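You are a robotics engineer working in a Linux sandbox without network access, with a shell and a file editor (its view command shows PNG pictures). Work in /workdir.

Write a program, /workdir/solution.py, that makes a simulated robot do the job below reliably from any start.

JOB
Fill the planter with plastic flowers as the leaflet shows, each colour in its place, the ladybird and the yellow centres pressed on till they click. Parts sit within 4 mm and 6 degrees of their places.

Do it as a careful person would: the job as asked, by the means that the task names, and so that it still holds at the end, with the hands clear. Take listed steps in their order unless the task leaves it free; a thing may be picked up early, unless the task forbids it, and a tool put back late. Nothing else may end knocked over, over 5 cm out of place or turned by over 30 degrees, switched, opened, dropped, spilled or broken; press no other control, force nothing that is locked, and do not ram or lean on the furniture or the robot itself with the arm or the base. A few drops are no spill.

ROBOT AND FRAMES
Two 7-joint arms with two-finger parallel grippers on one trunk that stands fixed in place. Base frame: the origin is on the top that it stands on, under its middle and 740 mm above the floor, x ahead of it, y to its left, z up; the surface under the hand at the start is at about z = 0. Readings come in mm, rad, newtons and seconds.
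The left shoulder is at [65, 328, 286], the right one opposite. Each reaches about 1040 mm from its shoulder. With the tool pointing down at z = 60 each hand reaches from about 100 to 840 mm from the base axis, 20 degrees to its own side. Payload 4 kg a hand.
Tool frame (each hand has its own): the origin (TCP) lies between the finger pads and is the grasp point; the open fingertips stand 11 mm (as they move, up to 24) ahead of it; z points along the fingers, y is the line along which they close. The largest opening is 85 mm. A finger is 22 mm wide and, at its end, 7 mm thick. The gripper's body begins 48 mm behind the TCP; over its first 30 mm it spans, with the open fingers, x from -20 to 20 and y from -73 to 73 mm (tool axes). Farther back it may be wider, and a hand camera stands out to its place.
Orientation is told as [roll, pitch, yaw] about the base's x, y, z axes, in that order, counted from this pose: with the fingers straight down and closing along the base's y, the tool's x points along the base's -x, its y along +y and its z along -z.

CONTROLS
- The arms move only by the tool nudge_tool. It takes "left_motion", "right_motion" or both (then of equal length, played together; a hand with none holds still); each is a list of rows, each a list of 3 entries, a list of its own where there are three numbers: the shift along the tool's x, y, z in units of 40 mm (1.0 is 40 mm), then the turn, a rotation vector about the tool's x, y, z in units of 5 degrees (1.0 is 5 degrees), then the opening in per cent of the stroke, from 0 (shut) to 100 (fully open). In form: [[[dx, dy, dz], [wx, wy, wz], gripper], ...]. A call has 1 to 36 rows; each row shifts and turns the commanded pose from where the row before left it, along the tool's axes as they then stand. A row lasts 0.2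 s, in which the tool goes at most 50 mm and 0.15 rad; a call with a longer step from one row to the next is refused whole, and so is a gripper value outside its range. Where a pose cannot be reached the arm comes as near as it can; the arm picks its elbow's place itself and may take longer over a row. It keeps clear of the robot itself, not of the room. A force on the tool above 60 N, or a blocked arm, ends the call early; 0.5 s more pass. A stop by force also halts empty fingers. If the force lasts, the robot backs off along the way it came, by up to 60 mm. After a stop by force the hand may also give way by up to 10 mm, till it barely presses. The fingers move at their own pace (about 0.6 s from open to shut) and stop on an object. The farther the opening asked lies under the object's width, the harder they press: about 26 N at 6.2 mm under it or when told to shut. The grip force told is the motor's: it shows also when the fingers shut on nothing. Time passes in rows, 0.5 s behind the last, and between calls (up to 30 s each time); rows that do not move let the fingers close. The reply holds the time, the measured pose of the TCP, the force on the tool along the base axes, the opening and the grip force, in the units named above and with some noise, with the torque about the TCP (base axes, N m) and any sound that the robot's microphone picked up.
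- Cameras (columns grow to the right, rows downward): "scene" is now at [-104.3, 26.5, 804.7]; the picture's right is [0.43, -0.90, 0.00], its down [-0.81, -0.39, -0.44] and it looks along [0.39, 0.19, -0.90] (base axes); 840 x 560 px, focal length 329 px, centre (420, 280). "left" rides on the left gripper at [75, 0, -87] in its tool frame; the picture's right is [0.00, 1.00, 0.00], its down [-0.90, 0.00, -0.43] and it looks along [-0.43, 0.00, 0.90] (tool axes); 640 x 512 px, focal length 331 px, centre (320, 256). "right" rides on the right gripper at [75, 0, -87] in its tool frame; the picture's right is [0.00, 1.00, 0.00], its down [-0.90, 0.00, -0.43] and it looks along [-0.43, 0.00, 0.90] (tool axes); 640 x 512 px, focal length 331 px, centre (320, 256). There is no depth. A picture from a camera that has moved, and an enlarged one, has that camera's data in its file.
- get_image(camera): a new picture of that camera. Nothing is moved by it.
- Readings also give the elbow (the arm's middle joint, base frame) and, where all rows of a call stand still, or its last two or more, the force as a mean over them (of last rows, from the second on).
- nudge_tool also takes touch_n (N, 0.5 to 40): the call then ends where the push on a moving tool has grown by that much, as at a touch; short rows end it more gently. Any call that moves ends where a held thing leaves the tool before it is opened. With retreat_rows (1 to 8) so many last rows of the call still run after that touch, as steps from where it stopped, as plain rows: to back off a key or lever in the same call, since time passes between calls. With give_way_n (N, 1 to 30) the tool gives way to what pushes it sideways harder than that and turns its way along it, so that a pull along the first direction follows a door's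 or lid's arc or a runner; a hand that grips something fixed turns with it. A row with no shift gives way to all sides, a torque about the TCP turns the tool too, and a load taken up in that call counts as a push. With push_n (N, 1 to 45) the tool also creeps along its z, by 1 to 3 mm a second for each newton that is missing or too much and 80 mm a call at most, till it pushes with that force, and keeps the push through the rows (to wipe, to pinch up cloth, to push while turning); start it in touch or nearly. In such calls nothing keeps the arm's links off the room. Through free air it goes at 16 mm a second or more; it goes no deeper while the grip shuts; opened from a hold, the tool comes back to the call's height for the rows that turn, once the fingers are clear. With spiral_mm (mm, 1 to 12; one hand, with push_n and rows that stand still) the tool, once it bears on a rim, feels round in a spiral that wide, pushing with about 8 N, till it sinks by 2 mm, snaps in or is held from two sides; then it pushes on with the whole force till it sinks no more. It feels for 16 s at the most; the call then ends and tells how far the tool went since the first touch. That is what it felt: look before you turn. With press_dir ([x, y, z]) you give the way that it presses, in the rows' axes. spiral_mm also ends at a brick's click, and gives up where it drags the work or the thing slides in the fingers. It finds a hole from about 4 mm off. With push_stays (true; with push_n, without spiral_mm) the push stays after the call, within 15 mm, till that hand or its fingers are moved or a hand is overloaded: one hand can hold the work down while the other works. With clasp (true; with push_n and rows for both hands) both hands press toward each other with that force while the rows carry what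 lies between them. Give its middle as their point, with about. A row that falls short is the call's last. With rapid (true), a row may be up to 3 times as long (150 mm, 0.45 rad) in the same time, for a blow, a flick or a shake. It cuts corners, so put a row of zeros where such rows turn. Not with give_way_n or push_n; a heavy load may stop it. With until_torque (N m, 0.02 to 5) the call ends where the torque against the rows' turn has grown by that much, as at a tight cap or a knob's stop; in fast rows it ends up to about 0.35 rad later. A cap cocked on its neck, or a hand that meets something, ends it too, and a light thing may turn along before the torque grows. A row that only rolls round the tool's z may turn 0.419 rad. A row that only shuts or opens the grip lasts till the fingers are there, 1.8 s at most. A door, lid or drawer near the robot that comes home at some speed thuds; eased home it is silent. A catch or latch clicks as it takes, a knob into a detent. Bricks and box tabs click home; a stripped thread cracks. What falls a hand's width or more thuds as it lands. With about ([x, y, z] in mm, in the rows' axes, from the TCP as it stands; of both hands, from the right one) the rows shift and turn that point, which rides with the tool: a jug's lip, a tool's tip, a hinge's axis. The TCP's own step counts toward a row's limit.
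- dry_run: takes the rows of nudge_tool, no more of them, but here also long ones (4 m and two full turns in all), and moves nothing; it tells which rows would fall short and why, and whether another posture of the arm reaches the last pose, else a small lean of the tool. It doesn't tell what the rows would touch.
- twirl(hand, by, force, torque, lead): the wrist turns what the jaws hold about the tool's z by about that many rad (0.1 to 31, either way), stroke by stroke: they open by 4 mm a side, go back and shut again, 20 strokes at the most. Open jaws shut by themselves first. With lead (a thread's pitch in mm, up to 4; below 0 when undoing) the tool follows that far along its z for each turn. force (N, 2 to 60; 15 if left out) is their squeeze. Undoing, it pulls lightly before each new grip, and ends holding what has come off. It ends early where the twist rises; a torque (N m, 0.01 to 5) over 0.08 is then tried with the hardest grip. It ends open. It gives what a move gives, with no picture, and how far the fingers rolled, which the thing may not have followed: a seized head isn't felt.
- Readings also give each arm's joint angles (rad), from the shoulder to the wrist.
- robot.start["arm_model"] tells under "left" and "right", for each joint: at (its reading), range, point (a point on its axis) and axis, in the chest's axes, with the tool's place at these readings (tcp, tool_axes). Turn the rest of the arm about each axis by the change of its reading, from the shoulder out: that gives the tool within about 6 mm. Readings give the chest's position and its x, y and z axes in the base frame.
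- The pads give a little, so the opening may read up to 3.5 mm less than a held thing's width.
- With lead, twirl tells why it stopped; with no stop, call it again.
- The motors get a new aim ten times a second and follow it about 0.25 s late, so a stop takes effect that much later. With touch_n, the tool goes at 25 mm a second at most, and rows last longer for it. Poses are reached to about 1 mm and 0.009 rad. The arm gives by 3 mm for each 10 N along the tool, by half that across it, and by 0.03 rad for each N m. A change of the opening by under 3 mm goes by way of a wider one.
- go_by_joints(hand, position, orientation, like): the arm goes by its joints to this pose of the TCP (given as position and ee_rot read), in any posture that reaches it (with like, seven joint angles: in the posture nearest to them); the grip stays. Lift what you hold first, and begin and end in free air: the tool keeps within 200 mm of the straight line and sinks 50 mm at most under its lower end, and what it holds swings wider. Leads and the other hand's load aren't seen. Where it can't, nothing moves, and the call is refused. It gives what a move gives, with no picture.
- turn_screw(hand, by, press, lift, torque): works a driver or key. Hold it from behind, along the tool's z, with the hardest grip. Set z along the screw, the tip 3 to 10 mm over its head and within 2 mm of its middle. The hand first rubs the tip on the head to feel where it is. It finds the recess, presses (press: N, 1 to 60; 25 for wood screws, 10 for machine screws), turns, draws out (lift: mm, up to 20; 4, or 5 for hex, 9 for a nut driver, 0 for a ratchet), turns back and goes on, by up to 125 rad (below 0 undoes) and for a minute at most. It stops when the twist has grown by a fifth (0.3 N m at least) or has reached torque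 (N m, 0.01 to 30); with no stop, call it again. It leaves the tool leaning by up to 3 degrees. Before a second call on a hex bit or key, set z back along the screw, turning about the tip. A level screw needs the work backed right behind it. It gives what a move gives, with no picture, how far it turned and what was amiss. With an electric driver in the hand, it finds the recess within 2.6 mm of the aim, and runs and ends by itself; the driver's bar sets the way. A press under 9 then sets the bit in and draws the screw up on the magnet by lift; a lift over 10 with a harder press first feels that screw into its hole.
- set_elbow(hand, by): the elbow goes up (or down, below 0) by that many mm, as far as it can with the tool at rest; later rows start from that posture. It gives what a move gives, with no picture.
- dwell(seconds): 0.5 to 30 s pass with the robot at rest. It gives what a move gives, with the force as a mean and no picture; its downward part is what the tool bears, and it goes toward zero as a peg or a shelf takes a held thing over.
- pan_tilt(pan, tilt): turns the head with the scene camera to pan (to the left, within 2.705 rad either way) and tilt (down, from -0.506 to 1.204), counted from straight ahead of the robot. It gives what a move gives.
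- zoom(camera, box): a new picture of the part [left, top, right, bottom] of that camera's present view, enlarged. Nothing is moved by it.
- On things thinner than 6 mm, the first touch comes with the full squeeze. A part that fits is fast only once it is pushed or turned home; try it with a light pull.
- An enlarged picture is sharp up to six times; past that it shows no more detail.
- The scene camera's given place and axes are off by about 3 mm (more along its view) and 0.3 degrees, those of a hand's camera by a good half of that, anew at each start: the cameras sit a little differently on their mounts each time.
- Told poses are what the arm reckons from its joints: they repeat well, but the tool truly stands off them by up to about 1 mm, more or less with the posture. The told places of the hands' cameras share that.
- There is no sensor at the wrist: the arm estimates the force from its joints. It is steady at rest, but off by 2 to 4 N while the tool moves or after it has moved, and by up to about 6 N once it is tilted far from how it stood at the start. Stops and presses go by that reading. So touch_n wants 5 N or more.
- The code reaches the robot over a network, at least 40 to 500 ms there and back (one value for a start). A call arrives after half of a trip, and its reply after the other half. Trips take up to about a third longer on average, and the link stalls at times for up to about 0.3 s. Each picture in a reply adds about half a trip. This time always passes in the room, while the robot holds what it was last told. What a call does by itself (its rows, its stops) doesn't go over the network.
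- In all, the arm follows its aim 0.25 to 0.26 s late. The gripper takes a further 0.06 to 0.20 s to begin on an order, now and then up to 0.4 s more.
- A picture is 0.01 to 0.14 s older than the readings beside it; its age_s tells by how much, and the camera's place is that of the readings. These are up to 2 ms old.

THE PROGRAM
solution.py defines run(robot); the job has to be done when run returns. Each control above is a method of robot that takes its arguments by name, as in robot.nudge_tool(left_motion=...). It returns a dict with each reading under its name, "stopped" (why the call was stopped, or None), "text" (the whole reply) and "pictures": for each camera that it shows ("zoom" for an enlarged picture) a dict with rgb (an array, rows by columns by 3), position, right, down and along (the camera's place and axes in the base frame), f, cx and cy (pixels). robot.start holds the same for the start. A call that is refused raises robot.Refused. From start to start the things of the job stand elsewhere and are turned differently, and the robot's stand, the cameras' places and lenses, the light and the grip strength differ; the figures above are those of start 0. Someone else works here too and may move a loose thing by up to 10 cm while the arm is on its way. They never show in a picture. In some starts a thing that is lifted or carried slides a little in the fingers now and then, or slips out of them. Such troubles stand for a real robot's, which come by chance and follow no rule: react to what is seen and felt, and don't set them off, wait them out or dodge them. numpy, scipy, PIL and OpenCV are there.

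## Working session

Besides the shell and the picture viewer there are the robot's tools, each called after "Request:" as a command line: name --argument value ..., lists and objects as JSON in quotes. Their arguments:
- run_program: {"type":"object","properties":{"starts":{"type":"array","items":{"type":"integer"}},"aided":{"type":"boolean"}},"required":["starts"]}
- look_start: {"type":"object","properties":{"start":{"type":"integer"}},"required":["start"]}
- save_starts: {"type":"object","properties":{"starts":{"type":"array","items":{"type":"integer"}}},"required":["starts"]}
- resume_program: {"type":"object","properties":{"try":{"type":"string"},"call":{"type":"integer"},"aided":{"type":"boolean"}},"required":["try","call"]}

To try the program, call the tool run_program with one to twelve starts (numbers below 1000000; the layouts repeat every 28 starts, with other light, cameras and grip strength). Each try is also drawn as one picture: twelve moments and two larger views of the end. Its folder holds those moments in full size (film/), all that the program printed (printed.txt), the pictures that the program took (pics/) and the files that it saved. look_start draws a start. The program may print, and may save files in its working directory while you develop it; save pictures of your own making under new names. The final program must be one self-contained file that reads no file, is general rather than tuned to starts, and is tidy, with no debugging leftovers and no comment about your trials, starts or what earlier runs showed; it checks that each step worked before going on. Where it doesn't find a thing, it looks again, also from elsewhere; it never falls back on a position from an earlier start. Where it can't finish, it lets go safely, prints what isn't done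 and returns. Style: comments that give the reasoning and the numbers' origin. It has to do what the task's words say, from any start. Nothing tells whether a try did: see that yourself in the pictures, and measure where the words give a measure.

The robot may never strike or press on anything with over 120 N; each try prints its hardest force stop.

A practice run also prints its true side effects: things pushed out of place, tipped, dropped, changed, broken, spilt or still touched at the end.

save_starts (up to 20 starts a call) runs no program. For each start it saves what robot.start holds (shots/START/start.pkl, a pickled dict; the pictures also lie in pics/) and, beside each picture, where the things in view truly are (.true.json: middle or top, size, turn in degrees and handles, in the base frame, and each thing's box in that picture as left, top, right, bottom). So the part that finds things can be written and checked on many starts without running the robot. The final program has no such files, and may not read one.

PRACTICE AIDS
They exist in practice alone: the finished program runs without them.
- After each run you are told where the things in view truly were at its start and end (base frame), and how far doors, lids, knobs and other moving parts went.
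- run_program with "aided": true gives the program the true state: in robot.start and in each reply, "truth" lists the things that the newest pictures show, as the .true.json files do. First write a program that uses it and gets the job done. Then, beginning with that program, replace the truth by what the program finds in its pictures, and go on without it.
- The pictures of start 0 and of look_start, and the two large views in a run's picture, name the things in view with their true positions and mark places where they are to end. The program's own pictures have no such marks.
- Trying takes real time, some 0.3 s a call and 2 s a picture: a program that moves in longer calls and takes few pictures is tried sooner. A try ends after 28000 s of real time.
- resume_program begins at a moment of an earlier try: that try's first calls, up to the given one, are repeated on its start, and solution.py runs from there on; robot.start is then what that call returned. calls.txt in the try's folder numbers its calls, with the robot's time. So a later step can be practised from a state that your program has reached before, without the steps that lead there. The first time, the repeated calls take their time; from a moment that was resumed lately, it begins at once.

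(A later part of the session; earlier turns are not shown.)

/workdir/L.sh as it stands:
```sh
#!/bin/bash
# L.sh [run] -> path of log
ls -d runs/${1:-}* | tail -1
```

```bash
cd /workdir && cat src/c_vision.py src/d_find.py; ls runs | tail; cat V.sh
```

```text
# ---------------------------------------------------------------- pictures

# Pictures are scaled so that the table top gets this colour. Hue (degrees) and strength
# are then taken in the plane (log red/green, log blue/green) about the colour of white
# plastic. Each entry gives the hue sector that a colour fills and its least strength.
TABLE_RGB = np.array([170.0, 153.0, 120.0])
NEUTRAL = (0.05, -0.12)
HUES = {"red": (-22, 17, 0.55), "pink": (17, 48, 0.25), "purple": (48, 100, 0.24),
        "blue": (105, 160, 0.2), "teal": (160, 205, 0.3), "green": (210, 258, 0.4),
        "yellow": (260, 292, 0.42), "orange": (292, 338, 0.55)}


class View:
    """One picture with its camera. `mount` corrects the camera's told place and axes."""

    def __init__(self, picture, mount=np.zeros(6)):
        self.rgb = np.asarray(picture["rgb"], np.float32)
        self.f = picture["f"]
        self.centre = np.array([picture["cx"], picture["cy"]]) - 0.5
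        self.size = np.array(self.rgb.shape[1::-1])
        axes = np.array([picture["right"], picture["down"], picture["along"]]).T
        self.told = pose_of(picture["position"], Rotation.from_matrix(axes).as_matrix())
        self.remount(mount)
        self.gain = np.ones(3, np.float32)
        self.hidden = np.zeros(self.rgb.shape[:2], np.uint8)
        self._tints = None

    def remount(self, mount):
        camera = self.told @ pose_of(mount[:3], turn(mount[3:]))
        self.eye, self.axes = camera[:3, 3], camera[:3, :3]

    def project(self, points):
        local = (np.asarray(points, float) - self.eye) @ self.axes
        return self.centre + self.f * local[..., :2] / np.maximum(local[..., 2:], 1.0)

    def on_level(self, pixels, z):
        """Where the rays through these pixels meet the height z."""
        flat = (np.asarray(pixels, float) - self.centre) / self.f
        rays = flat @ self.axes[:, :2].T + self.axes[:, 2]
        return self.eye + rays * (z - self.eye[2]) / np.minimum(rays[..., 2:], -1e-3)

    def scale(self, point):
        """Pixels to the millimetre at this point."""
        return self.f / max((point - self.eye) @ self.axes[:, 2], 1.0)

    def shows(self, pixels):
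        inside = ((pixels >= 1) & (pixels <= self.size - 2)).all(axis=-1)
        return inside & (pick(self.hidden, pixels) == 0)

    def cover(self, pieces, pose=np.eye(4), grow=0.0):
        """Mask of what these convex pieces cover, widened by `grow` mm."""
        mask = np.zeros(self.rgb.shape[:2], np.uint8)
        for piece in pieces:
            points = carry(pose, piece)
            if ((points - self.eye) @ self.axes[:, 2]).min() > 10:
                hull = cv2.convexHull(self.project(points).round().astype(np.int32))
                cv2.fillConvexPoly(mask, hull, 1)
                if grow:
                    width = int(2 * grow * self.scale(points.mean(axis=0)))
                    cv2.polylines(mask, [hull], True, 1, min(max(width, 1), 250))
        return mask

    def hide(self, pieces, pose):
        self.hidden |= self.cover(pieces, pose, 0.6)

    def balance(self, table_points):
        """Evens out exposure and colour cast, given points where the table is bare."""
        pixels = self.project(table_points)
        found = pick(self.rgb, pixels[self.shows(pixels)]) + 4
        warmth = np.log(found[:, 0] / found[:, 2])
        found = found[(warmth > -0.02) & (warmth < 0.75) & (found[:, 1] > 55)]
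        if len(found) > 30:
            self.gain = (TABLE_RGB / np.median(found, axis=0)).astype(np.float32)
            self._tints = None

    def tints(self):
        """Per pixel: log red/green, log blue/green, log brightness against the table."""
        if self._tints is None:
            logs = np.log((cv2.GaussianBlur(self.rgb, (0, 0), 0.7) + 4) * self.gain)
            self._tints = np.dstack([logs[..., 0] - logs[..., 1], logs[..., 2] - logs[..., 1],
                                     logs.max(axis=2) - math.log(TABLE_RGB[0])])
        return self._tints

    def colour(self, name):
        tints = self.tints()
        a, b, light = tints[..., 0] - NEUTRAL[0], tints[..., 1] - NEUTRAL[1], tints[..., 2]
        strength = np.hypot(a, b)
        if name == "white":
            mask = (b - a > -0.08) & (strength < 0.3) & (light > -0.4)
        elif name == "greenish":  # a glossy stem seen end on mirrors what is under it
            mask = tints[..., :2].max(axis=2) < -0.08
        else:
            low, high, least = HUES[name]
            hue = np.degrees(np.arctan2(b, a))
            mask = ((hue - low) % 360 < high - low) & (strength > least) & (light > -1.7)
        return (mask & (self.hidden == 0)).astype(np.uint8)


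def pick(image, pixels):
    """The nearest pixels' values; beyond the border, the border's."""
    columns = np.clip(np.rint(pixels[..., 0]), 0, image.shape[1] - 1).astype(int)
    rows = np.clip(np.rint(pixels[..., 1]), 0, image.shape[0] - 1).astype(int)
    return image[rows, columns]


def sample(image, pixels):
    """Interpolated values for a two-dimensional array of pixels."""
    pixels = np.asarray(pixels, np.float32)
    return cv2.remap(np.asarray(image, np.float32), pixels[..., 0], pixels[..., 1],
                     cv2.INTER_LINEAR, borderMode=cv2.BORDER_REPLICATE)


def disc(radius):
    side = 2 * max(int(round(radius)), 1) + 1
    return cv2.getStructuringElement(cv2.MORPH_ELLIPSE, (side, side))


def blobs(mask, least):
    """The pixels of each connected patch with at least so many of them, largest first."""
    count, labels, stats, _ = cv2.connectedComponentsWithStats(mask, connectivity=4)
    for label in sorted(range(1, count), key=lambda k: -stats[k, 4]):
        x, y, w, h, area = stats[label]
        if area >= least:
            yield np.argwhere(labels[y:y + h, x:x + w] == label)[:, ::-1] + [x, y]


# ---------------------------------------------------------------- outline fitting

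def outline(view, pieces, pose, spacing):
    """Points of a body (its own frame) on its outline, and their normals in the picture."""
    hulls = []
    for piece in pieces:
        pixels = view.project(carry(pose, piece))
        order = cv2.convexHull(pixels.astype(np.float32), returnPoints=False)[:, 0]
        order = np.append(order, order[0])
        edges = np.diff(pixels[order], axis=0)
        lengths = np.maximum(np.hypot(*edges.T), 1e-6)
        normals = edges[:, ::-1] * [1, -1] / lengths[:, None]
        hulls.append((piece[order], lengths, normals, (pixels[order[:-1]] * normals).sum(axis=1)))
    step = spacing * view.scale(pose[:3, 3])
    all_points, all_normals = [], []
    for index, (corners, lengths, normals, _) in enumerate(hulls):
        marks = np.append(0, np.cumsum(lengths))
        along = np.arange(step / 2, marks[-1], step)
        points = np.column_stack([np.interp(along, marks, column) for column in corners.T])
        normals = normals[np.searchsorted(marks, along) - 1]
        beyond = view.project(carry(pose, points)) + normals * step / 2
        keep = view.shows(beyond) & view.shows(beyond - normals * step)
        for other, (_, _, sides, offsets) in enumerate(hulls):
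            if other != index:
                keep &= (beyond @ sides.T - offsets).max(axis=1) > 0
        all_points.append(points[keep])
        all_normals.append(normals[keep])
    return np.vstack(all_points), np.vstack(all_normals)


def likeness(view, pieces, pose):
    """How much each pixel looks like the body rather than like what surrounds it (0 to 1).
    The colours are learnt from the picture itself, so light and background do not matter."""
    inside = (view.cover(pieces, pose) > 0) & (view.hidden == 0)
    around = (view.cover(pieces, pose, 7) > 0) & ~inside
    cells = np.clip((view.tints() + [1.6, 1.6, 2.4]) / [0.05, 0.05, 0.2], 0, [63, 63, 15])
    cells = cells.astype(np.int32) @ np.array([64 * 16, 16, 1], np.int32)
    shares = []
    for region in (inside, around):
        counts = np.bincount(cells[region], minlength=64 * 64 * 16).reshape(64, 64, 16)
        counts = cv2.GaussianBlur(counts.astype(np.float32), (0, 0), 0.7)
        shares.append(counts.ravel() / max(region.sum(), 1))
    return (shares[0] / (shares[0] + shares[1] + 1e-6))[cells].astype(np.float32)


def step_across(profiles, band):
    """At each place along the profiles, the mean of `band` values before it less that after it."""
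    sums = np.cumsum(profiles, axis=1)
    return (2 * sums[:, band:-band] - sums[:, :-2 * band] - sums[:, 2 * band:]) / band


def find_edges(view, inside, pixels, normals, reach, scale, pale):
    """Along each normal, how far off (px) the body ends, and how clearly (0 to 1)."""
    band = max(int(1.2 * scale), 2)
    steps = np.arange(-int(reach * scale) - band - 1, int(reach * scale) + band + 2)
    lines = pixels[:, None] + normals[:, None] * steps[:, None]
    drop, places = step_across(sample(inside, lines), band), steps[band:-band] + 0.5
    if pale:
        # The sides of a white part mirror the table, so its edge shows only by being sharp.
        fine = max(band // 3, 1)
        along = normals[:, None, ::-1] * [1, -1]
        logs = np.log(sum(sample(view.rgb, lines + k * along) for k in (-1.5, 0, 1.5)) + 24)
        sharp = (step_across(logs, fine)[:, band - fine:fine - band]
                 - step_across(logs, band) * fine / band)
        sharp = np.linalg.norm(sharp, axis=2)
        drop = 0.2 * drop + sharp / (sharp + 0.08)
    best = np.argmax(drop - 0.15 * np.abs(places) / places[-1], axis=1)
    # The colour classes say which edge it is; the colour's steepest change says where.
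    change = np.square(np.diff(sample(view.rgb, lines), axis=1)).sum(axis=2)
    near = np.abs(places - places[best, None]) <= max(0.3 * scale, 1.5)
    weights = np.square(change[:, band:band + len(places)]) * near + 1e-6 * near
    return (weights * places).sum(axis=1) / weights.sum(axis=1), drop[np.arange(len(best)), best]


def fit(views, pieces, pose, doubt, colour=None, reach=4.0, above=-np.inf, spacing=1.0,
        axes=np.eye(3), pivot=np.zeros(3), pale=False):
    """Moves a body until its outline lies on the edges in all the views.

    `doubt` is how far the first guess may be off: three shifts and three turns along
    `axes`, about its point `pivot`. Only the body above the height `above` is used.
    Returns the pose and the share of the outline that found its edge."""
    doubt = np.kron(np.eye(2), axes) * doubt
    moved, share = np.zeros(6), 0.0
    for span in (reach, reach, max(reach / 2, 1.5), 1.5, 1.2):
        slopes, gaps, clarity, slack = [], [], [], []
        for view in views:
            points, normals = outline(view, pieces, pose, spacing)
            keep = points[:, 2] > above
            if keep.sum() < 6:
                continue
            points, normals = carry(pose, points[keep]), normals[keep]
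            pixels, scale = view.project(points), view.scale(points.mean(axis=0))
            inside = view.colour(colour) if colour else likeness(view, pieces, pose)
            gap, clear = find_edges(view, inside, pixels, normals, span, scale, pale)
            slope = np.column_stack([((view.project(points + 0.1 * axis) - pixels) * normals)
                                     .sum(axis=1) for axis in np.eye(3)]) * 10 / scale
            slopes.append(np.hstack([slope, np.cross(points - carry(pose, pivot), slope)]))
            gaps.append(gap / scale)
            clarity.append(clear)
            slack.append(np.full(len(gap), 0.6 + 1.0 / scale))
        if not slopes:
            return pose, 0.0
        slopes, gaps = np.vstack(slopes) @ doubt, np.concatenate(gaps)
        clear = np.concatenate(clarity) > 0.3
        step = np.zeros(6)
        for width in (span, span / 2, span / 4, span / 4):
            # Neighbouring edge points err together, so each counts as good to 0.5 mm only.
            weights = clear / (1 + ((gaps - slopes @ step) / width) ** 2) ** 2 / 0.5 ** 2
            step = np.linalg.solve(slopes.T * weights @ slopes + np.eye(6),
                                   slopes.T * weights @ gaps - moved)
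        moved += step
        share = float(np.mean(clear & (np.abs(gaps - slopes @ step) < np.concatenate(slack))))
        step = doubt @ step
        pose = pose_of(carry(pose, pivot) + step[:3], turn(step[3:]) @ pose[:3, :3]) @ pose_of(-pivot)
    return pose, share


# ---------------------------------------------------------------- finding things

def locate(view, mask, pieces, pose, span, yaws=(0.0,), grain=1.5, above=-np.inf):
    """Tries level shifts (up to `span`) and turns, for the pose at which the mask is set
    just inside the body's outline and not outside. Returns that pose and its score."""
    mask = cv2.GaussianBlur(mask.astype(np.float32), (0, 0),
                            max(0.4 * grain * view.scale(pose[:3, 3]), 0.5))
    steps = np.arange(-int(span / grain), int(span / grain) + 1) * grain
    shifts = block(steps, steps, [0])
    best, best_score = pose, -1.0
    for yaw in yaws:
        trial = pose_of(pose[:3, 3], turn(UP * yaw) @ pose[:3, :3])
        points, normals = outline(view, pieces, trial, 1.5 * grain)
        keep = points[:, 2] > above
        if keep.sum() < 4:
            continue
        points = carry(trial, points[keep])
        inward = normals[keep] * -grain * view.scale(points.mean(axis=0))
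        pixels = view.project(points + shifts[:, None])
        scores = (pick(mask, pixels + inward) - pick(mask, pixels - inward)).mean(axis=1)
        scores -= 0.03 * np.linalg.norm(shifts, axis=1) / span  # a tie goes to the nearer
        if scores.max() > best_score:
            best, best_score = shifted(trial, shifts[scores.argmax()]), float(scores.max())
    return best, best_score


def filled_share(view, pieces, pose, colour):
    """How much of the body's area in the picture has the colour."""
    area = (view.cover(pieces, pose) > 0) & (view.hidden == 0)
    return float(view.colour(colour)[area].mean()) if area.any() else 0.0


def refine(views, kind, colour, pose, doubt, **options):
    """`fit` for a part. A stem is too thin to learn its colours from a rough guess."""
    return fit(views, kind.pieces, pose, np.array(doubt) * ([1] * 5 + [kind.folds > 1]),
               "greenish" if kind in STEMS else None, pale=colour == "white", **options)


def sunk(kind):
    """The height on an upright part below which it may be hidden in a hole."""
    return RACK_TOP if kind in STEMS else -np.inf


def spot(view, kind, colour, guess, span):
    """Looks for an upright part near the guess. Returns its pose and a trust from 0 to 1."""
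    yaws = np.arange(0, 2 * math.pi / kind.folds, 0.105) if kind.folds > 1 else np.zeros(1)
    colour = kind.tint(colour)
    pose, score = locate(view, view.colour(colour), kind.pieces, guess, span, yaws - yaws.mean(),
                         above=sunk(kind))
    if score < 0.2:
        return pose, 0.0
    pose, share = refine([view], kind, colour, pose, [3, 3, 0.5, 0, 0, 0.1], above=sunk(kind))
    # Glare can whiten more than half of a glossy part.
    if filled_share(view, kind.pieces, pose, colour) < (0.45 if colour == "white" else 0.2):
        return pose, 0.0
    if kind is LADYBIRD:
        pose, match = face_ladybird(view, pose)
        share *= match > 0.3
    return pose, share


class Stencil:
    """Slides a part's silhouette over a coarse copy of a colour mask, near a guessed place.
    What is hidden counts neither for nor against a match."""

    def __init__(self, view, mask, kind, guess):
        self.view, self.kind = view, kind
        self.cell = max((0.6 + kind.size / 30) * view.scale(guess), 1.0)
        self.votes = cv2.resize(2.0 * mask - (view.hidden == 0), None, fx=1 / self.cell,
                                fy=1 / self.cell, interpolation=cv2.INTER_AREA).astype(np.float32)
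        cells = np.indices(self.votes.shape)[::-1].transpose(1, 2, 0)
        away = np.linalg.norm(cells * self.cell - view.project(guess), axis=2) / view.scale(guess)
        self.far = away > max(kind.size, 40)

    def match(self, pose):
        """The best score for the part turned as in this pose, and the pixel of its middle."""
        pieces = [self.view.project(carry(pose, piece)) / self.cell for piece in self.kind.pieces]
        corner = np.vstack(pieces).min(axis=0)
        stencil = np.zeros((np.ptp(np.vstack(pieces), axis=0)[::-1] + 2).astype(int), np.float32)
        for piece in pieces:
            cv2.fillConvexPoly(stencil, cv2.convexHull(np.int32((piece - corner) * 8)), 1, shift=3)
        anchor = self.view.project(self.kind.middle(pose)) / self.cell - corner
        scores = cv2.filter2D(self.votes, -1, stencil, anchor=tuple(int(a) for a in anchor),
                              borderType=cv2.BORDER_CONSTANT)
        _, score, _, place = cv2.minMaxLoc(scores - 1e6 * self.far)
        return score, (place + anchor % 1 + 0.5) * self.cell - 0.5


def way_up(view, kind, pose):
    """Evidence (-1 to 1) for this way up, from what an outline does not tell: a cap has a dark
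    bore underneath, and a head has creases on top."""
    def brightness(points):
        return np.median(pick(view.rgb.sum(axis=2), view.project(carry(pose, points))))

    if kind in SNAPS and pose[2, 2] < -0.7:
        bore, face = lathe([(1.5, 0), (2.5, 0)]), lathe([(6, 0), (7.5, 0)])
        return 1.0 if brightness(bore) < 0.75 * brightness(face) else -1.0
    return 0.0


def spot_fallen(views, kind, colour, guess, floor):
    """Looks for a part that may lie any way up, near this point. All the ways are ranked by
    their silhouettes, and the best are fitted. `floor` tells the height under a point."""
    tint = kind.tint(colour)
    masks = [view.colour(tint) for view in views]
    stencils = [Stencil(view, mask, kind, guess) for view, mask in zip(views, masks)]

    def placed(axes, middle):
        pose = kind.resting(axes, np.array([*middle[:2], floor(middle)]))
        scores, pixels = zip(*(stencil.match(pose) for stencil in stencils))
        levels = np.arange(170.0) if len(views) > 1 else kind.middle(pose)[2:]
        rays = [view.on_level(pixel, levels[:, None]) for view, pixel in zip(views, pixels)]
        crossing = np.linalg.norm(rays[0] - rays[-1], axis=1).argmin()
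        return sum(scores), axes, np.mean(rays, axis=0)[crossing]

    def overlap(pose):
        shares = []
        for view, mask in zip(views, masks):
            area = view.cover(kind.pieces, pose)
            near = mask & view.cover(kind.pieces, pose, 10)
            either = max(np.count_nonzero(area & (view.hidden == 0) | near), 0.7 * area.sum(), 1)
            shares.append(np.count_nonzero(area & mask) / either)
        return (max(shares) + np.mean(shares)) / 2

    def rate(pose, share, penalty):
        penalty -= 0.2 * np.mean([way_up(view, kind, pose) for view in views])
        results.append((share + overlap(pose) - penalty, pose, share))

    rolls = np.arange(0, 2 * math.pi / kind.folds - 0.1, 0.31) if kind.folds > 1 else [0.0]
    results = []
    for tilt in np.radians([0, 50, 70, 90, 110, 130] if kind in STEMS else [0, 35, 90, 145, 180]):
        yaws = np.arange(0, 6.2, 0.07 if kind in STEMS else 0.35) if math.sin(tilt) > 0.1 else [0.0]
        ranked = sorted((placed(turn(UP * yaw) @ turn([0, tilt, 0]) @ turn(UP * roll), guess)
                         for yaw in yaws for roll in rolls), key=lambda way: -way[0])
        reverse = [way for way in ranked if way[1][:, 2] @ ranked[0][1][:, 2] < -0.5]
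        for _, axes, middle in ranked[:1] + reverse[:1]:
            score, _, middle = placed(axes, middle)
            if score <= 0:
                continue
            if abs(math.sin(2 * tilt)) < 0.1:
                rest = kind.resting(axes, np.array([*middle[:2], floor(middle)]))
                rest, _ = fit(views, kind.pieces, rest, [4, 4, 0, 0, 0, 0.2], tint, 6.0)
                rate(*refine(views, kind, colour, rest, [2, 2, 0.05, 0, 0, 0.1], reach=3.0), 0.0)
            # Lying on or against something is less likely, and has more freedom to fit.
            pose = pose_of(middle - axes[:, 2] * kind.height / 2, axes)
            pose, share = refine(views, kind, colour, pose, [4, 4, 4, 0.15, 0.15, 0.2],
                                 reach=6.0, axes=axes, pivot=UP * kind.height / 2)
            rate(pose, share, 0.15 + min(0.06 * abs(kind.bottom(pose) - floor(middle)), 0.3))
    if not results:
        return upright(guess), 0.0
    _, pose, share = max(results, key=lambda result: result[0])
    log('   fallen', sorted([(round(r[0], 2), round(np.degrees(tilt_of(r[1]))), round(kind.bottom(r[1]))) for r in results])[::-1][:4], 'overlap %.2f' % overlap(pose))  #DBG
    return pose, share * (overlap(pose) > 0.5)


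def face_ladybird(view, pose):
    """Turns the pose to where the black markings match, and says how well they do."""
    angles = np.radians(np.arange(360))
    rings = np.array([[r * heading(a) for a in angles] for r in np.arange(2.5, 8.6, 0.5)])
    pattern = np.any([np.linalg.norm(rings - r * heading(math.radians(a)), axis=2) < size
                      for r, a, size in MARKINGS], axis=0).astype(float)
    pixels = view.project(carry(pose, rings + UP * 12.5))
    dull = -sample(view.rgb[..., 0] - view.rgb[..., 1], pixels)
    dull = np.maximum(dull, np.median(dull) * 0.7)  # so that shading on the red doesn't count
    pattern, dull = pattern - pattern.mean(), dull - dull.mean()
    matches = [(np.roll(pattern, k, axis=1) * dull).sum() for k in range(360)]
    return (pose @ upright([0, 0, 0], angles[np.argmax(matches)]),
            max(matches) / (norm(pattern) * norm(dull) + 1e-6))


def spot_dark(view, pieces, guess, span):
    """The place of a hole or of the peg, both dark on the pale planter; None if not there."""
    blue = view.rgb[..., 2]
    around = pick(blue, view.project(guess + lathe([(14, 0), (20, 0)])))
    dark = (blue < 0.62 * np.median(around)) & (view.colour("greenish") == 0)
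    pose, score = locate(view, dark, pieces, upright(guess), span, grain=1.0)
    if score < 0.45:
        return None
    pose, share = fit([view], pieces, pose, [2, 2, 0, 0, 0, 0], reach=1.5, spacing=0.5)
    return pose[:3, 3] if share > 0.7 else None


def planter_through(marks, places):
    """The planter's pose that brings its own points `marks` nearest to these places."""
    a, b = np.array(marks) @ [1, 1j, 0], np.array(places) @ [1, 1j, 0]
    yaw = float(np.angle(np.vdot(a - a.mean(), b - b.mean())))
    origin = b.mean() - a.mean() * np.exp(1j * yaw)
    return upright([origin.real, origin.imag, 0], yaw)


def planter_blue(view):
    """The blue mask with the marbling's white streaks closed."""
    scale = view.f / (view.eye[2] - PLANTER_TOP)
    return cv2.morphologyEx(view.colour("blue"), cv2.MORPH_CLOSE, disc(7 * scale))


def planter_guesses(view):
    """Rough poses of the blue patches that are about as large as the planter."""
    guesses = []
    for pixels in blobs(planter_blue(view), 400):
        points = view.on_level(pixels, 0.75 * PLANTER_TOP)[:, :2].astype(np.float32)
        (x, y), (a, b), angle = cv2.minAreaRect(points)
        misfit = abs(max(a, b) - 315) + 2 * abs(min(a, b) - 80)
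        if misfit < 160:
            guesses.append((misfit, upright([x, y, 0], math.radians(angle + 90 * (a < b)))))
    return [pose for _, pose in sorted(guesses, key=lambda guess: guess[0])]


def planter_by_holes(view, guess):
    """The row of holes lies off the middle, which tells the planter's ends apart."""
    guess, _ = locate(view, planter_blue(view), PLANTER, guess, 75, np.arange(-5, 6) * 0.02, 3)
    for yaw in (0, math.pi):
        pose = guess @ upright([0, 0, 0], yaw)
        found = [(hole, spot_dark(view, HOLE, carry(pose, hole), 8)) for hole in HOLES]
        found = [pair for pair in found if pair[1] is not None]
        if len(found) >= 3:
            return planter_through(*zip(*found))
    return None


def standing_stems(view):
    """Rough places of stems that stand in the rack: upright green lines that begin at its top."""
    green = cv2.GaussianBlur(view.colour("green").astype(np.float32), (0, 0), 0.6)
    feet = view.on_level(np.argwhere(green > 0.5)[:, ::-1], RACK_TOP) * [1, 1, 0]
    feet = np.unique(np.round(feet[np.hypot(*feet[:, :2].T) < 1100] / 1.5), axis=0) * 1.5
    near = (view.eye - feet) * [1, 1, 0]
    near /= np.linalg.norm(near, axis=1, keepdims=True) + 1e-6
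    side = np.cross(near, UP)

    def greenness(offset, heights):
        lines = (feet + offset)[:, None] + np.outer(heights, UP)
        return pick(green, view.project(lines)).mean(axis=1)

    shaft = np.arange(RACK_TOP, 95, 4)
    scores = (greenness(0, shaft) - 0.5 * greenness(near * 9, [RACK_TOP, RACK_TOP - 4])
              - 0.4 * (greenness(side * 10, shaft) + greenness(side * -10, shaft)))
    places = []
    while len(scores) and scores.max() > 0.55:
        places.append(feet[scores.argmax()] + UP * RACK_FLOOR)
        scores[np.linalg.norm(feet - places[-1], axis=1) < 30] = 0
    return places


def spot_stem(view, place):
    """Kind, pose and trust of the stem that stands near this place."""
    pose, _ = spot(view, SHORT, "green", upright(place), 12)
    beyond = carry(pose, np.outer(np.arange(SHORT.height + 10, TALL.height - 5), UP))
    kind = TALL if pick(view.colour("green"), view.project(beyond)).mean() > 0.5 else SHORT
    return (kind, *spot(view, kind, "green", pose, 12))


def read_leaflet(view):
    """Finds the row of five yellow centres in the leaflet's view from above. Returns the
    leaflet's pose and the petals' colours from the ladybird's end on, or None."""
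    dots = [view.on_level(pixels.mean(axis=0), DOT_HEIGHT)
            for pixels in blobs(view.colour("yellow"), 8)]
    dots = np.array(dots[:120]).reshape(-1, 3)
    for first, last in itertools.permutations(dots, 2):
        row = np.linspace(first, last, 5)
        yaw = bearing(last - first) + math.pi / 2
        if (abs(norm(last - first) - 4 * DOT_PITCH) > 6 or heading(yaw) @ (first - view.eye) < 0
                or np.linalg.norm(row[:, None] - dots, axis=2).min(axis=1).max() > 1.5):
            continue
        pose = upright(row[2] * [1, 1, 0], yaw)
        board = pose[:3, :3] @ turn([0, LEAFLET_LEAN - math.pi / 2, 0])
        petals = view.project(row[:, None] + lathe([(6, 0), (7.5, 0)]) @ board.T)
        votes = np.array([pick(view.colour(name), petals).mean(axis=1) for name in HEAD_COLOURS])
        flowers, chosen = linear_sum_assignment(-votes.T)
        if np.sort(votes[chosen, flowers])[1] < 0.15:  # four sure colours settle the fifth
            continue
        return pose, [HEAD_COLOURS[k] for k in chosen]
    return None


017_start17
017_start2
017_start4
018_start17
018_start3
019_start5
019_start6
020_start3
021_start7
021_start8
#!/bin/bash
# V.sh run from-pattern -> condensed log
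R=$(./L.sh $1); sed -n "/${2:-=====}/,\$p" $R/log.txt | grep -v '^ *File\|^    [ a-z~]\|travel>' | sed 's/stopped in row \([0-9]*\) ([a-z]* hand): the force on the tool changed.*commanded/TOUCH/; s/np.float64//g; s/ q3 [-0-9.]*//' | cut -c1-${3:-170}
```

```bash
cd /workdir && grep -n 'PRINT\|DROPPED\|SET DOWN\|DRAG' runs/021_start8/log.txt | head -60; grep -n 'did not arrive' runs/021_start8/log.txt
```

```text
156:PRINT EXPERIMENT drop white head of flower 2
161:PRINT white head of flower 2 experiment
164:DROPPED [467.16  53.26 207.63] yaw -47.8 tilt 0.5
199:SET DOWN [467.98  58.2   24.32] yaw 0.2 tilt 90.0 [ 37. -30.]
239:SET DOWN [484.01 -43.99   0.04] yaw -24.3 tilt 0.1 [ 64. -38.]
279:PRINT EXPERIMENT recovered white head of flower 2 4
281:SET DOWN [484. -12.   0.] yaw 61.9 tilt 0.0 [113.  -0.]
313:PRINT EXPERIMENT drop orange head of flower 4
318:PRINT orange head of flower 4 experiment
321:DROPPED [493.35  52.77 211.16] yaw -122.6 tilt 27.9
322:PRINT orange head of flower 4 there is nowhere to look at it from
324:PRINT orange head of flower 4 there is no clear way
326:PRINT orange head of flower 4 there is no clear way
328:PRINT orange head of flower 4 there is no clear way
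330:PRINT orange head of flower 4 there is no clear way
332:PRINT orange head of flower 4 there is no clear way
334:PRINT orange head of flower 4 there is no clear way
336:PRINT red head of flower 1 there is nowhere to look at it from
338:PRINT red head of flower 1 there is nowhere to look at it from
340:PRINT red head of flower 1 there is nowhere to look at it from
342:PRINT red head of flower 1 there is nowhere to look at it from
344:PRINT red head of flower 1 there is nowhere to look at it from
346:PRINT red head of flower 1 there is nowhere to look at it from
348:PRINT red head of flower 1 there is nowhere to look at it from
350:PRINT red head of flower 1 there is nowhere to look at it from
352:PRINT green short stem of flower 2 there is nowhere to look at it from
354:PRINT green short stem of flower 2 there is nowhere to look at it from
356:PRINT green short stem of flower 2 there is nowhere to look at it from
358:PRINT green short stem of flower 2 there is nowhere to look at it from
360:PRINT green short stem of flower 2 there is nowhere to look at it from
362:PRINT green short stem of flower 2 there is nowhere to look at it from
364:PRINT green short stem of flower 2 there is nowhere to look at it from
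366:PRINT green short stem of flower 2 there is nowhere to look at it from
368:PRINT green tall stem of flower 1 there is nowhere to look at it from
370:PRINT green tall stem of flower 1 there is nowhere to look at it from
372:PRINT green tall stem of flower 1 there is nowhere to look at it from
374:PRINT green tall stem of flower 1 there is nowhere to look at it from
376:PRINT green tall stem of flower 1 there is nowhere to look at it from
378:PRINT green tall stem of flower 1 there is nowhere to look at it from
380:PRINT green tall stem of flower 1 there is nowhere to look at it from
382:PRINT green tall stem of flower 1 there is nowhere to look at it from
384:PRINT green tall stem of flower 3 there is nowhere to look at it from
386:PRINT green tall stem of flower 3 there is nowhere to look at it from
388:PRINT green tall stem of flower 3 there is nowhere to look at it from
390:PRINT green tall stem of flower 3 there is nowhere to look at it from
392:PRINT green tall stem of flower 3 there is nowhere to look at it from
394:PRINT green tall stem of flower 3 there is nowhere to look at it from
396:PRINT green tall stem of flower 3 there is nowhere to look at it from
398:PRINT green tall stem of flower 3 there is nowhere to look at it from
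400:PRINT green tall stem of flower 5 there is nowhere to look at it from
402:PRINT green tall stem of flower 5 there is nowhere to look at it from
404:PRINT green tall stem of flower 5 there is nowhere to look at it from
406:PRINT green tall stem of flower 5 there is nowhere to look at it from
408:PRINT green tall stem of flower 5 there is nowhere to look at it from
410:PRINT green tall stem of flower 5 there is nowhere to look at it from
412:PRINT green tall stem of flower 5 there is nowhere to look at it from
414:PRINT green tall stem of flower 5 there is nowhere to look at it from
415:PRINT Clearing the left hand: there is no clear way.
416:PRINT Clearing the left hand: there is no clear way.
417:PRINT Clearing the left hand: there is no clear way.
```

```bash
cd /workdir && sed -n 305,323p runs/021_start8/log.txt | cut -c1-260; grep corner runs/021_start8/log.txt; ls runs/021_start8/*.png; tail -25 runs/021_start8/log.txt | cut -c1-200
```

```text
#89 hold head [643.96 357.08  -0.98] yaw -35.8 tilt 0.2 share 0.90
  . l 457.6 attempt>move [644.9, 357.2, 54.3] [-0.002, 0.0, -2.196] F [-0.2, -1.5, -1.4] w 47.6 34.2 q3 0.01  
  . l 460.1 put>travel>move [645.6, 356.8, 261.0] [-0.002, 0.0, -2.196] F [0.6, -2.6, -0.8] w 47.6 34.0 q3 0.03  
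  . l 462.3 attempt>put>travel>swing [509.2, 350.2, 260.2] [-0.002, 0.0, -2.196] F [0.7, -1.5, -0.8] w 47.6 34.0 q3 0.024  
  . l 465.6 attempt>put>travel>swing [438.4, 86.6, 260.2] [-0.002, 0.002, 2.571] F [-0.9, -2.1, -0.4] w 47.6 33.6 q3 -0.035  
  . l 466.7 attempt>put>travel>swing [468.4, 68.0, 259.5] [-0.002, 0.0, 2.573] F [-1.2, -1.0, 0.6] w 47.6 33.2 q3 -0.031  
  . l 467.4 put>travel>move [468.2, 68.4, 230.2] [-0.002, 0.002, 2.571] F [-0.9, -1.2, -1.0] w 47.6 34.4 q3 -0.033  
  . l 470.4 attempt>put [468.0, 67.9, 191.7] [0.002, 0.975, 2.572] F [-1.3, -2.0, -1.7] w 47.6 33.9 q3 -0.239  
PRINT EXPERIMENT drop orange head of flower 4
  . l 471.6 attempt>put>set_opening>rest [468.0, 67.9, 191.6] [0.002, 0.975, 2.572] F [-1.1, -1.9, -1.1] w 73.1 0.0 q3 -0.237  ['heard: thud']
  . l 472.8 attempt>put>rest [468.0, 67.9, 191.6] [0.002, 0.975, 2.572] F [-1.1, -1.7, -1.2] w 73.1 0.1 q3 -0.237  
  . l 474.1 attempt>put>set_opening>rest [468.0, 67.9, 191.6] [0.002, 0.975, 2.572] F [-1.1, -1.7, -1.2] w 0.0 25.5 q3 -0.237  
  . l 477.8 attempt>put [502.3, 45.9, 232.4] [-0.005, -0.487, 2.574] F [-0.7, -0.6, -0.6] w 0.0 25.2 q3 0.065  
PRINT orange head of flower 4 experiment
===== orange head of flower 4 2 cpu 58 real 401
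  . l 478.9 unload>release>set_opening>rest [502.4, 45.9, 232.2] [-0.003, -0.487, 2.574] F [-1.3, -0.9, -0.5] w 9.9 0.0 q3 0.063  
DROPPED [493.35  52.77 211.16] yaw -122.6 tilt 27.9
PRINT orange head of flower 4 there is nowhere to look at it from
===== orange head of flower 4 3 cpu 100 real 444
corner [  788. -1100.] [[  -68. -1100.]] [[788. 576.]]
runs/021_start8/map_031.png
PRINT green tall stem of flower 3 there is nowhere to look at it from
===== green tall stem of flower 3 7 cpu 1372 real 1717
PRINT green tall stem of flower 3 there is nowhere to look at it from
===== green tall stem of flower 3 8 cpu 1419 real 1764
PRINT green tall stem of flower 3 there is nowhere to look at it from
===== green tall stem of flower 5 1 cpu 1465 real 1811
PRINT green tall stem of flower 5 there is nowhere to look at it from
===== green tall stem of flower 5 2 cpu 1515 real 1863
PRINT green tall stem of flower 5 there is nowhere to look at it from
===== green tall stem of flower 5 3 cpu 1565 real 1915
PRINT green tall stem of flower 5 there is nowhere to look at it from
===== green tall stem of flower 5 4 cpu 1615 real 1968
PRINT green tall stem of flower 5 there is nowhere to look at it from
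===== green tall stem of flower 5 5 cpu 1664 real 2022
PRINT green tall stem of flower 5 there is nowhere to look at it from
===== green tall stem of flower 5 6 cpu 1713 real 2078
PRINT green tall stem of flower 5 there is nowhere to look at it from
===== green tall stem of flower 5 7 cpu 1762 real 2136
PRINT green tall stem of flower 5 there is nowhere to look at it from
===== green tall stem of flower 5 8 cpu 1806 real 2181
PRINT green tall stem of flower 5 there is nowhere to look at it from
PRINT Clearing the left hand: there is no clear way.
PRINT Clearing the left hand: there is no clear way.
PRINT Clearing the left hand: there is no clear way.
PRINT Not done: red ladybird, green short stem of flower 2, green short stem of flower 4, green tall stem of flower 1, green tall stem of flower 3, green tall stem of flower 5, teal leaf collar of flo
```

```bash
cd /workdir && cat dev/t7.py | head -60; cat dev/vt.py; grep -m1 '^planter' runs/021_start8/log.txt; cat dev/sub.py
```

```text
exec(open('/workdir/dev/vt.py').read())
class R: pass
K={'flower head':HEAD,'leaf collar':COLLAR,'flower centre':CENTRE,'tall stem':TALL,'short stem':SHORT,'ladybird':LADYBIRD}
def world(s):
    r=R(); r.start=pickle.load(open(f'/workdir/shots/{s}/start.pkl','rb'))
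    arms=[Arm(r,'left'),Arm(r,'right')]; t=Table(arms); t.ceiling[:]=0
    for a in arms: a.calibrated=True
    seen={}
    for cam in ('scene','left','right'):
        T=json.load(open(f'/workdir/shots/{s}/pics/000_{cam}.true.json'))
        for x in T.get('things',T): seen[x['name'],tuple(x['centre'])]=x
    for x in seen.values():
        pose=upright([*x['centre'][:2],0],np.radians(x['yaw']))
        if x['name']=='marbled planter': t.planter=pose
        elif x['name'] in K:
            k=K[x['name']]; t.enter(Part(k,'x',shifted(pose,UP*6*(k in STEMS))))
    t.edge=np.array([[[-100,-1000]],[[720,-1000]],[[720,1000]],[[-100,1000]]],np.float32)
    t.seats=seats_in_order(HEAD_COLOURS)
    return arms,t
if __name__=='__main__':
  for s in range(28):
    arms,t=world(s); out=[]
    for p in t.parts:
        seat=[q for q in t.seats if q.kind is p.kind][0]
        d=min(norm((a.shoulder-p.middle())[:2]) for a in arms); m=norm(p.middle()[:2])
        if d<170 or m<170:
            h,c=Planner(arms,t,seat,p).best_hold(p); out.append('%s %s d%.0f %s'%(p.kind.name[-6:],p.middle()[:2].round(),d,'NONE' if h is None else '%.0f'%c))
    t.parts=[]; cs=[]
    for seat in t.seats:
        p=Part(seat.kind,'x',t.planter@seat.place); pl=Planner(arms,t,seat,p)
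        gs=list(grips_on(p)); gs=gs if seat.kind.folds else gs[:len(LEANS)]
        if seat.kind is HEAD: gs=gs[:2*len(LEANS)]
        best=np.inf
        for tool,w in gs:
            if best>12*lean_of(tool): best=min([best]+[pl.at_seat(a,inverse(tool)@p.pose,w)[0] for a in arms])
        cs.append(best); seat.filled=True
    print(s,'; '.join(out),'| seats',' '.join('%.0f'%c for c in cs),flush=True)
import json,glob,pickle,time,sys
from PIL import Image
for f in sorted(glob.glob('/workdir/src/[a-y]_*.py')): exec(open(f).read())
def load(f):
    c=json.load(open(f[:-4]+'.json')); c['rgb']=np.array(Image.open(f).convert('RGB')); return c
def save(f,im): Image.fromarray(np.asarray(im,np.uint8)).save('/workdir/pics/'+f)
def tile(ims,cols):
    h=max(i.shape[0] for i in ims);w=max(i.shape[1] for i in ims)
    W=np.zeros((h*((len(ims)+cols-1)//cols),w*cols,3),np.uint8)
    for k,i in enumerate(ims):
        if i.ndim==2: i=np.dstack([i]*3)
        W[k//cols*h:k//cols*h+i.shape[0],k%cols*w:k%cols*w+i.shape[1]]=i
    return W
def draw(v,pieces,pose,im=None,col=(255,0,255)):
    im=v.rgb.astype(np.uint8).copy() if im is None else im
    p,n=outline(v,pieces,pose,1.0)
    for u in v.project(carry(pose,p)): cv2.circle(im,(int(u[0]*8),int(u[1]*8)),10,col,-1,cv2.LINE_AA,3)
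    return im
def pp(T): return '%s yaw %.1f tilt %.1f'%(T[:3,3].round(2),np.degrees(yaw_of(T)),np.degrees(tilt_of(T)))

def log(*a): pass
log_reply=log_fit=log_table=log_end=log
planter [310.17  61.54   0.  ] yaw -93.1 tilt 0.0 leaflet [603.81 -70.48   0.  ] yaw 5.0 tilt 0.0 ['red', 'white', 'purple', 'orange', 'pink']
def sub(f,*pairs):
    s=open(f).read()
    for a,b in pairs:
        assert a in s,(f,a); s=s.replace(a,b)
    open(f,'w').write(s)
def between(f,a,b,new):
    s=open(f).read(); i=s.index(a); j=s.index(b,i) if b else len(s); open(f,'w').write(s[:i]+new+s[j:])
```

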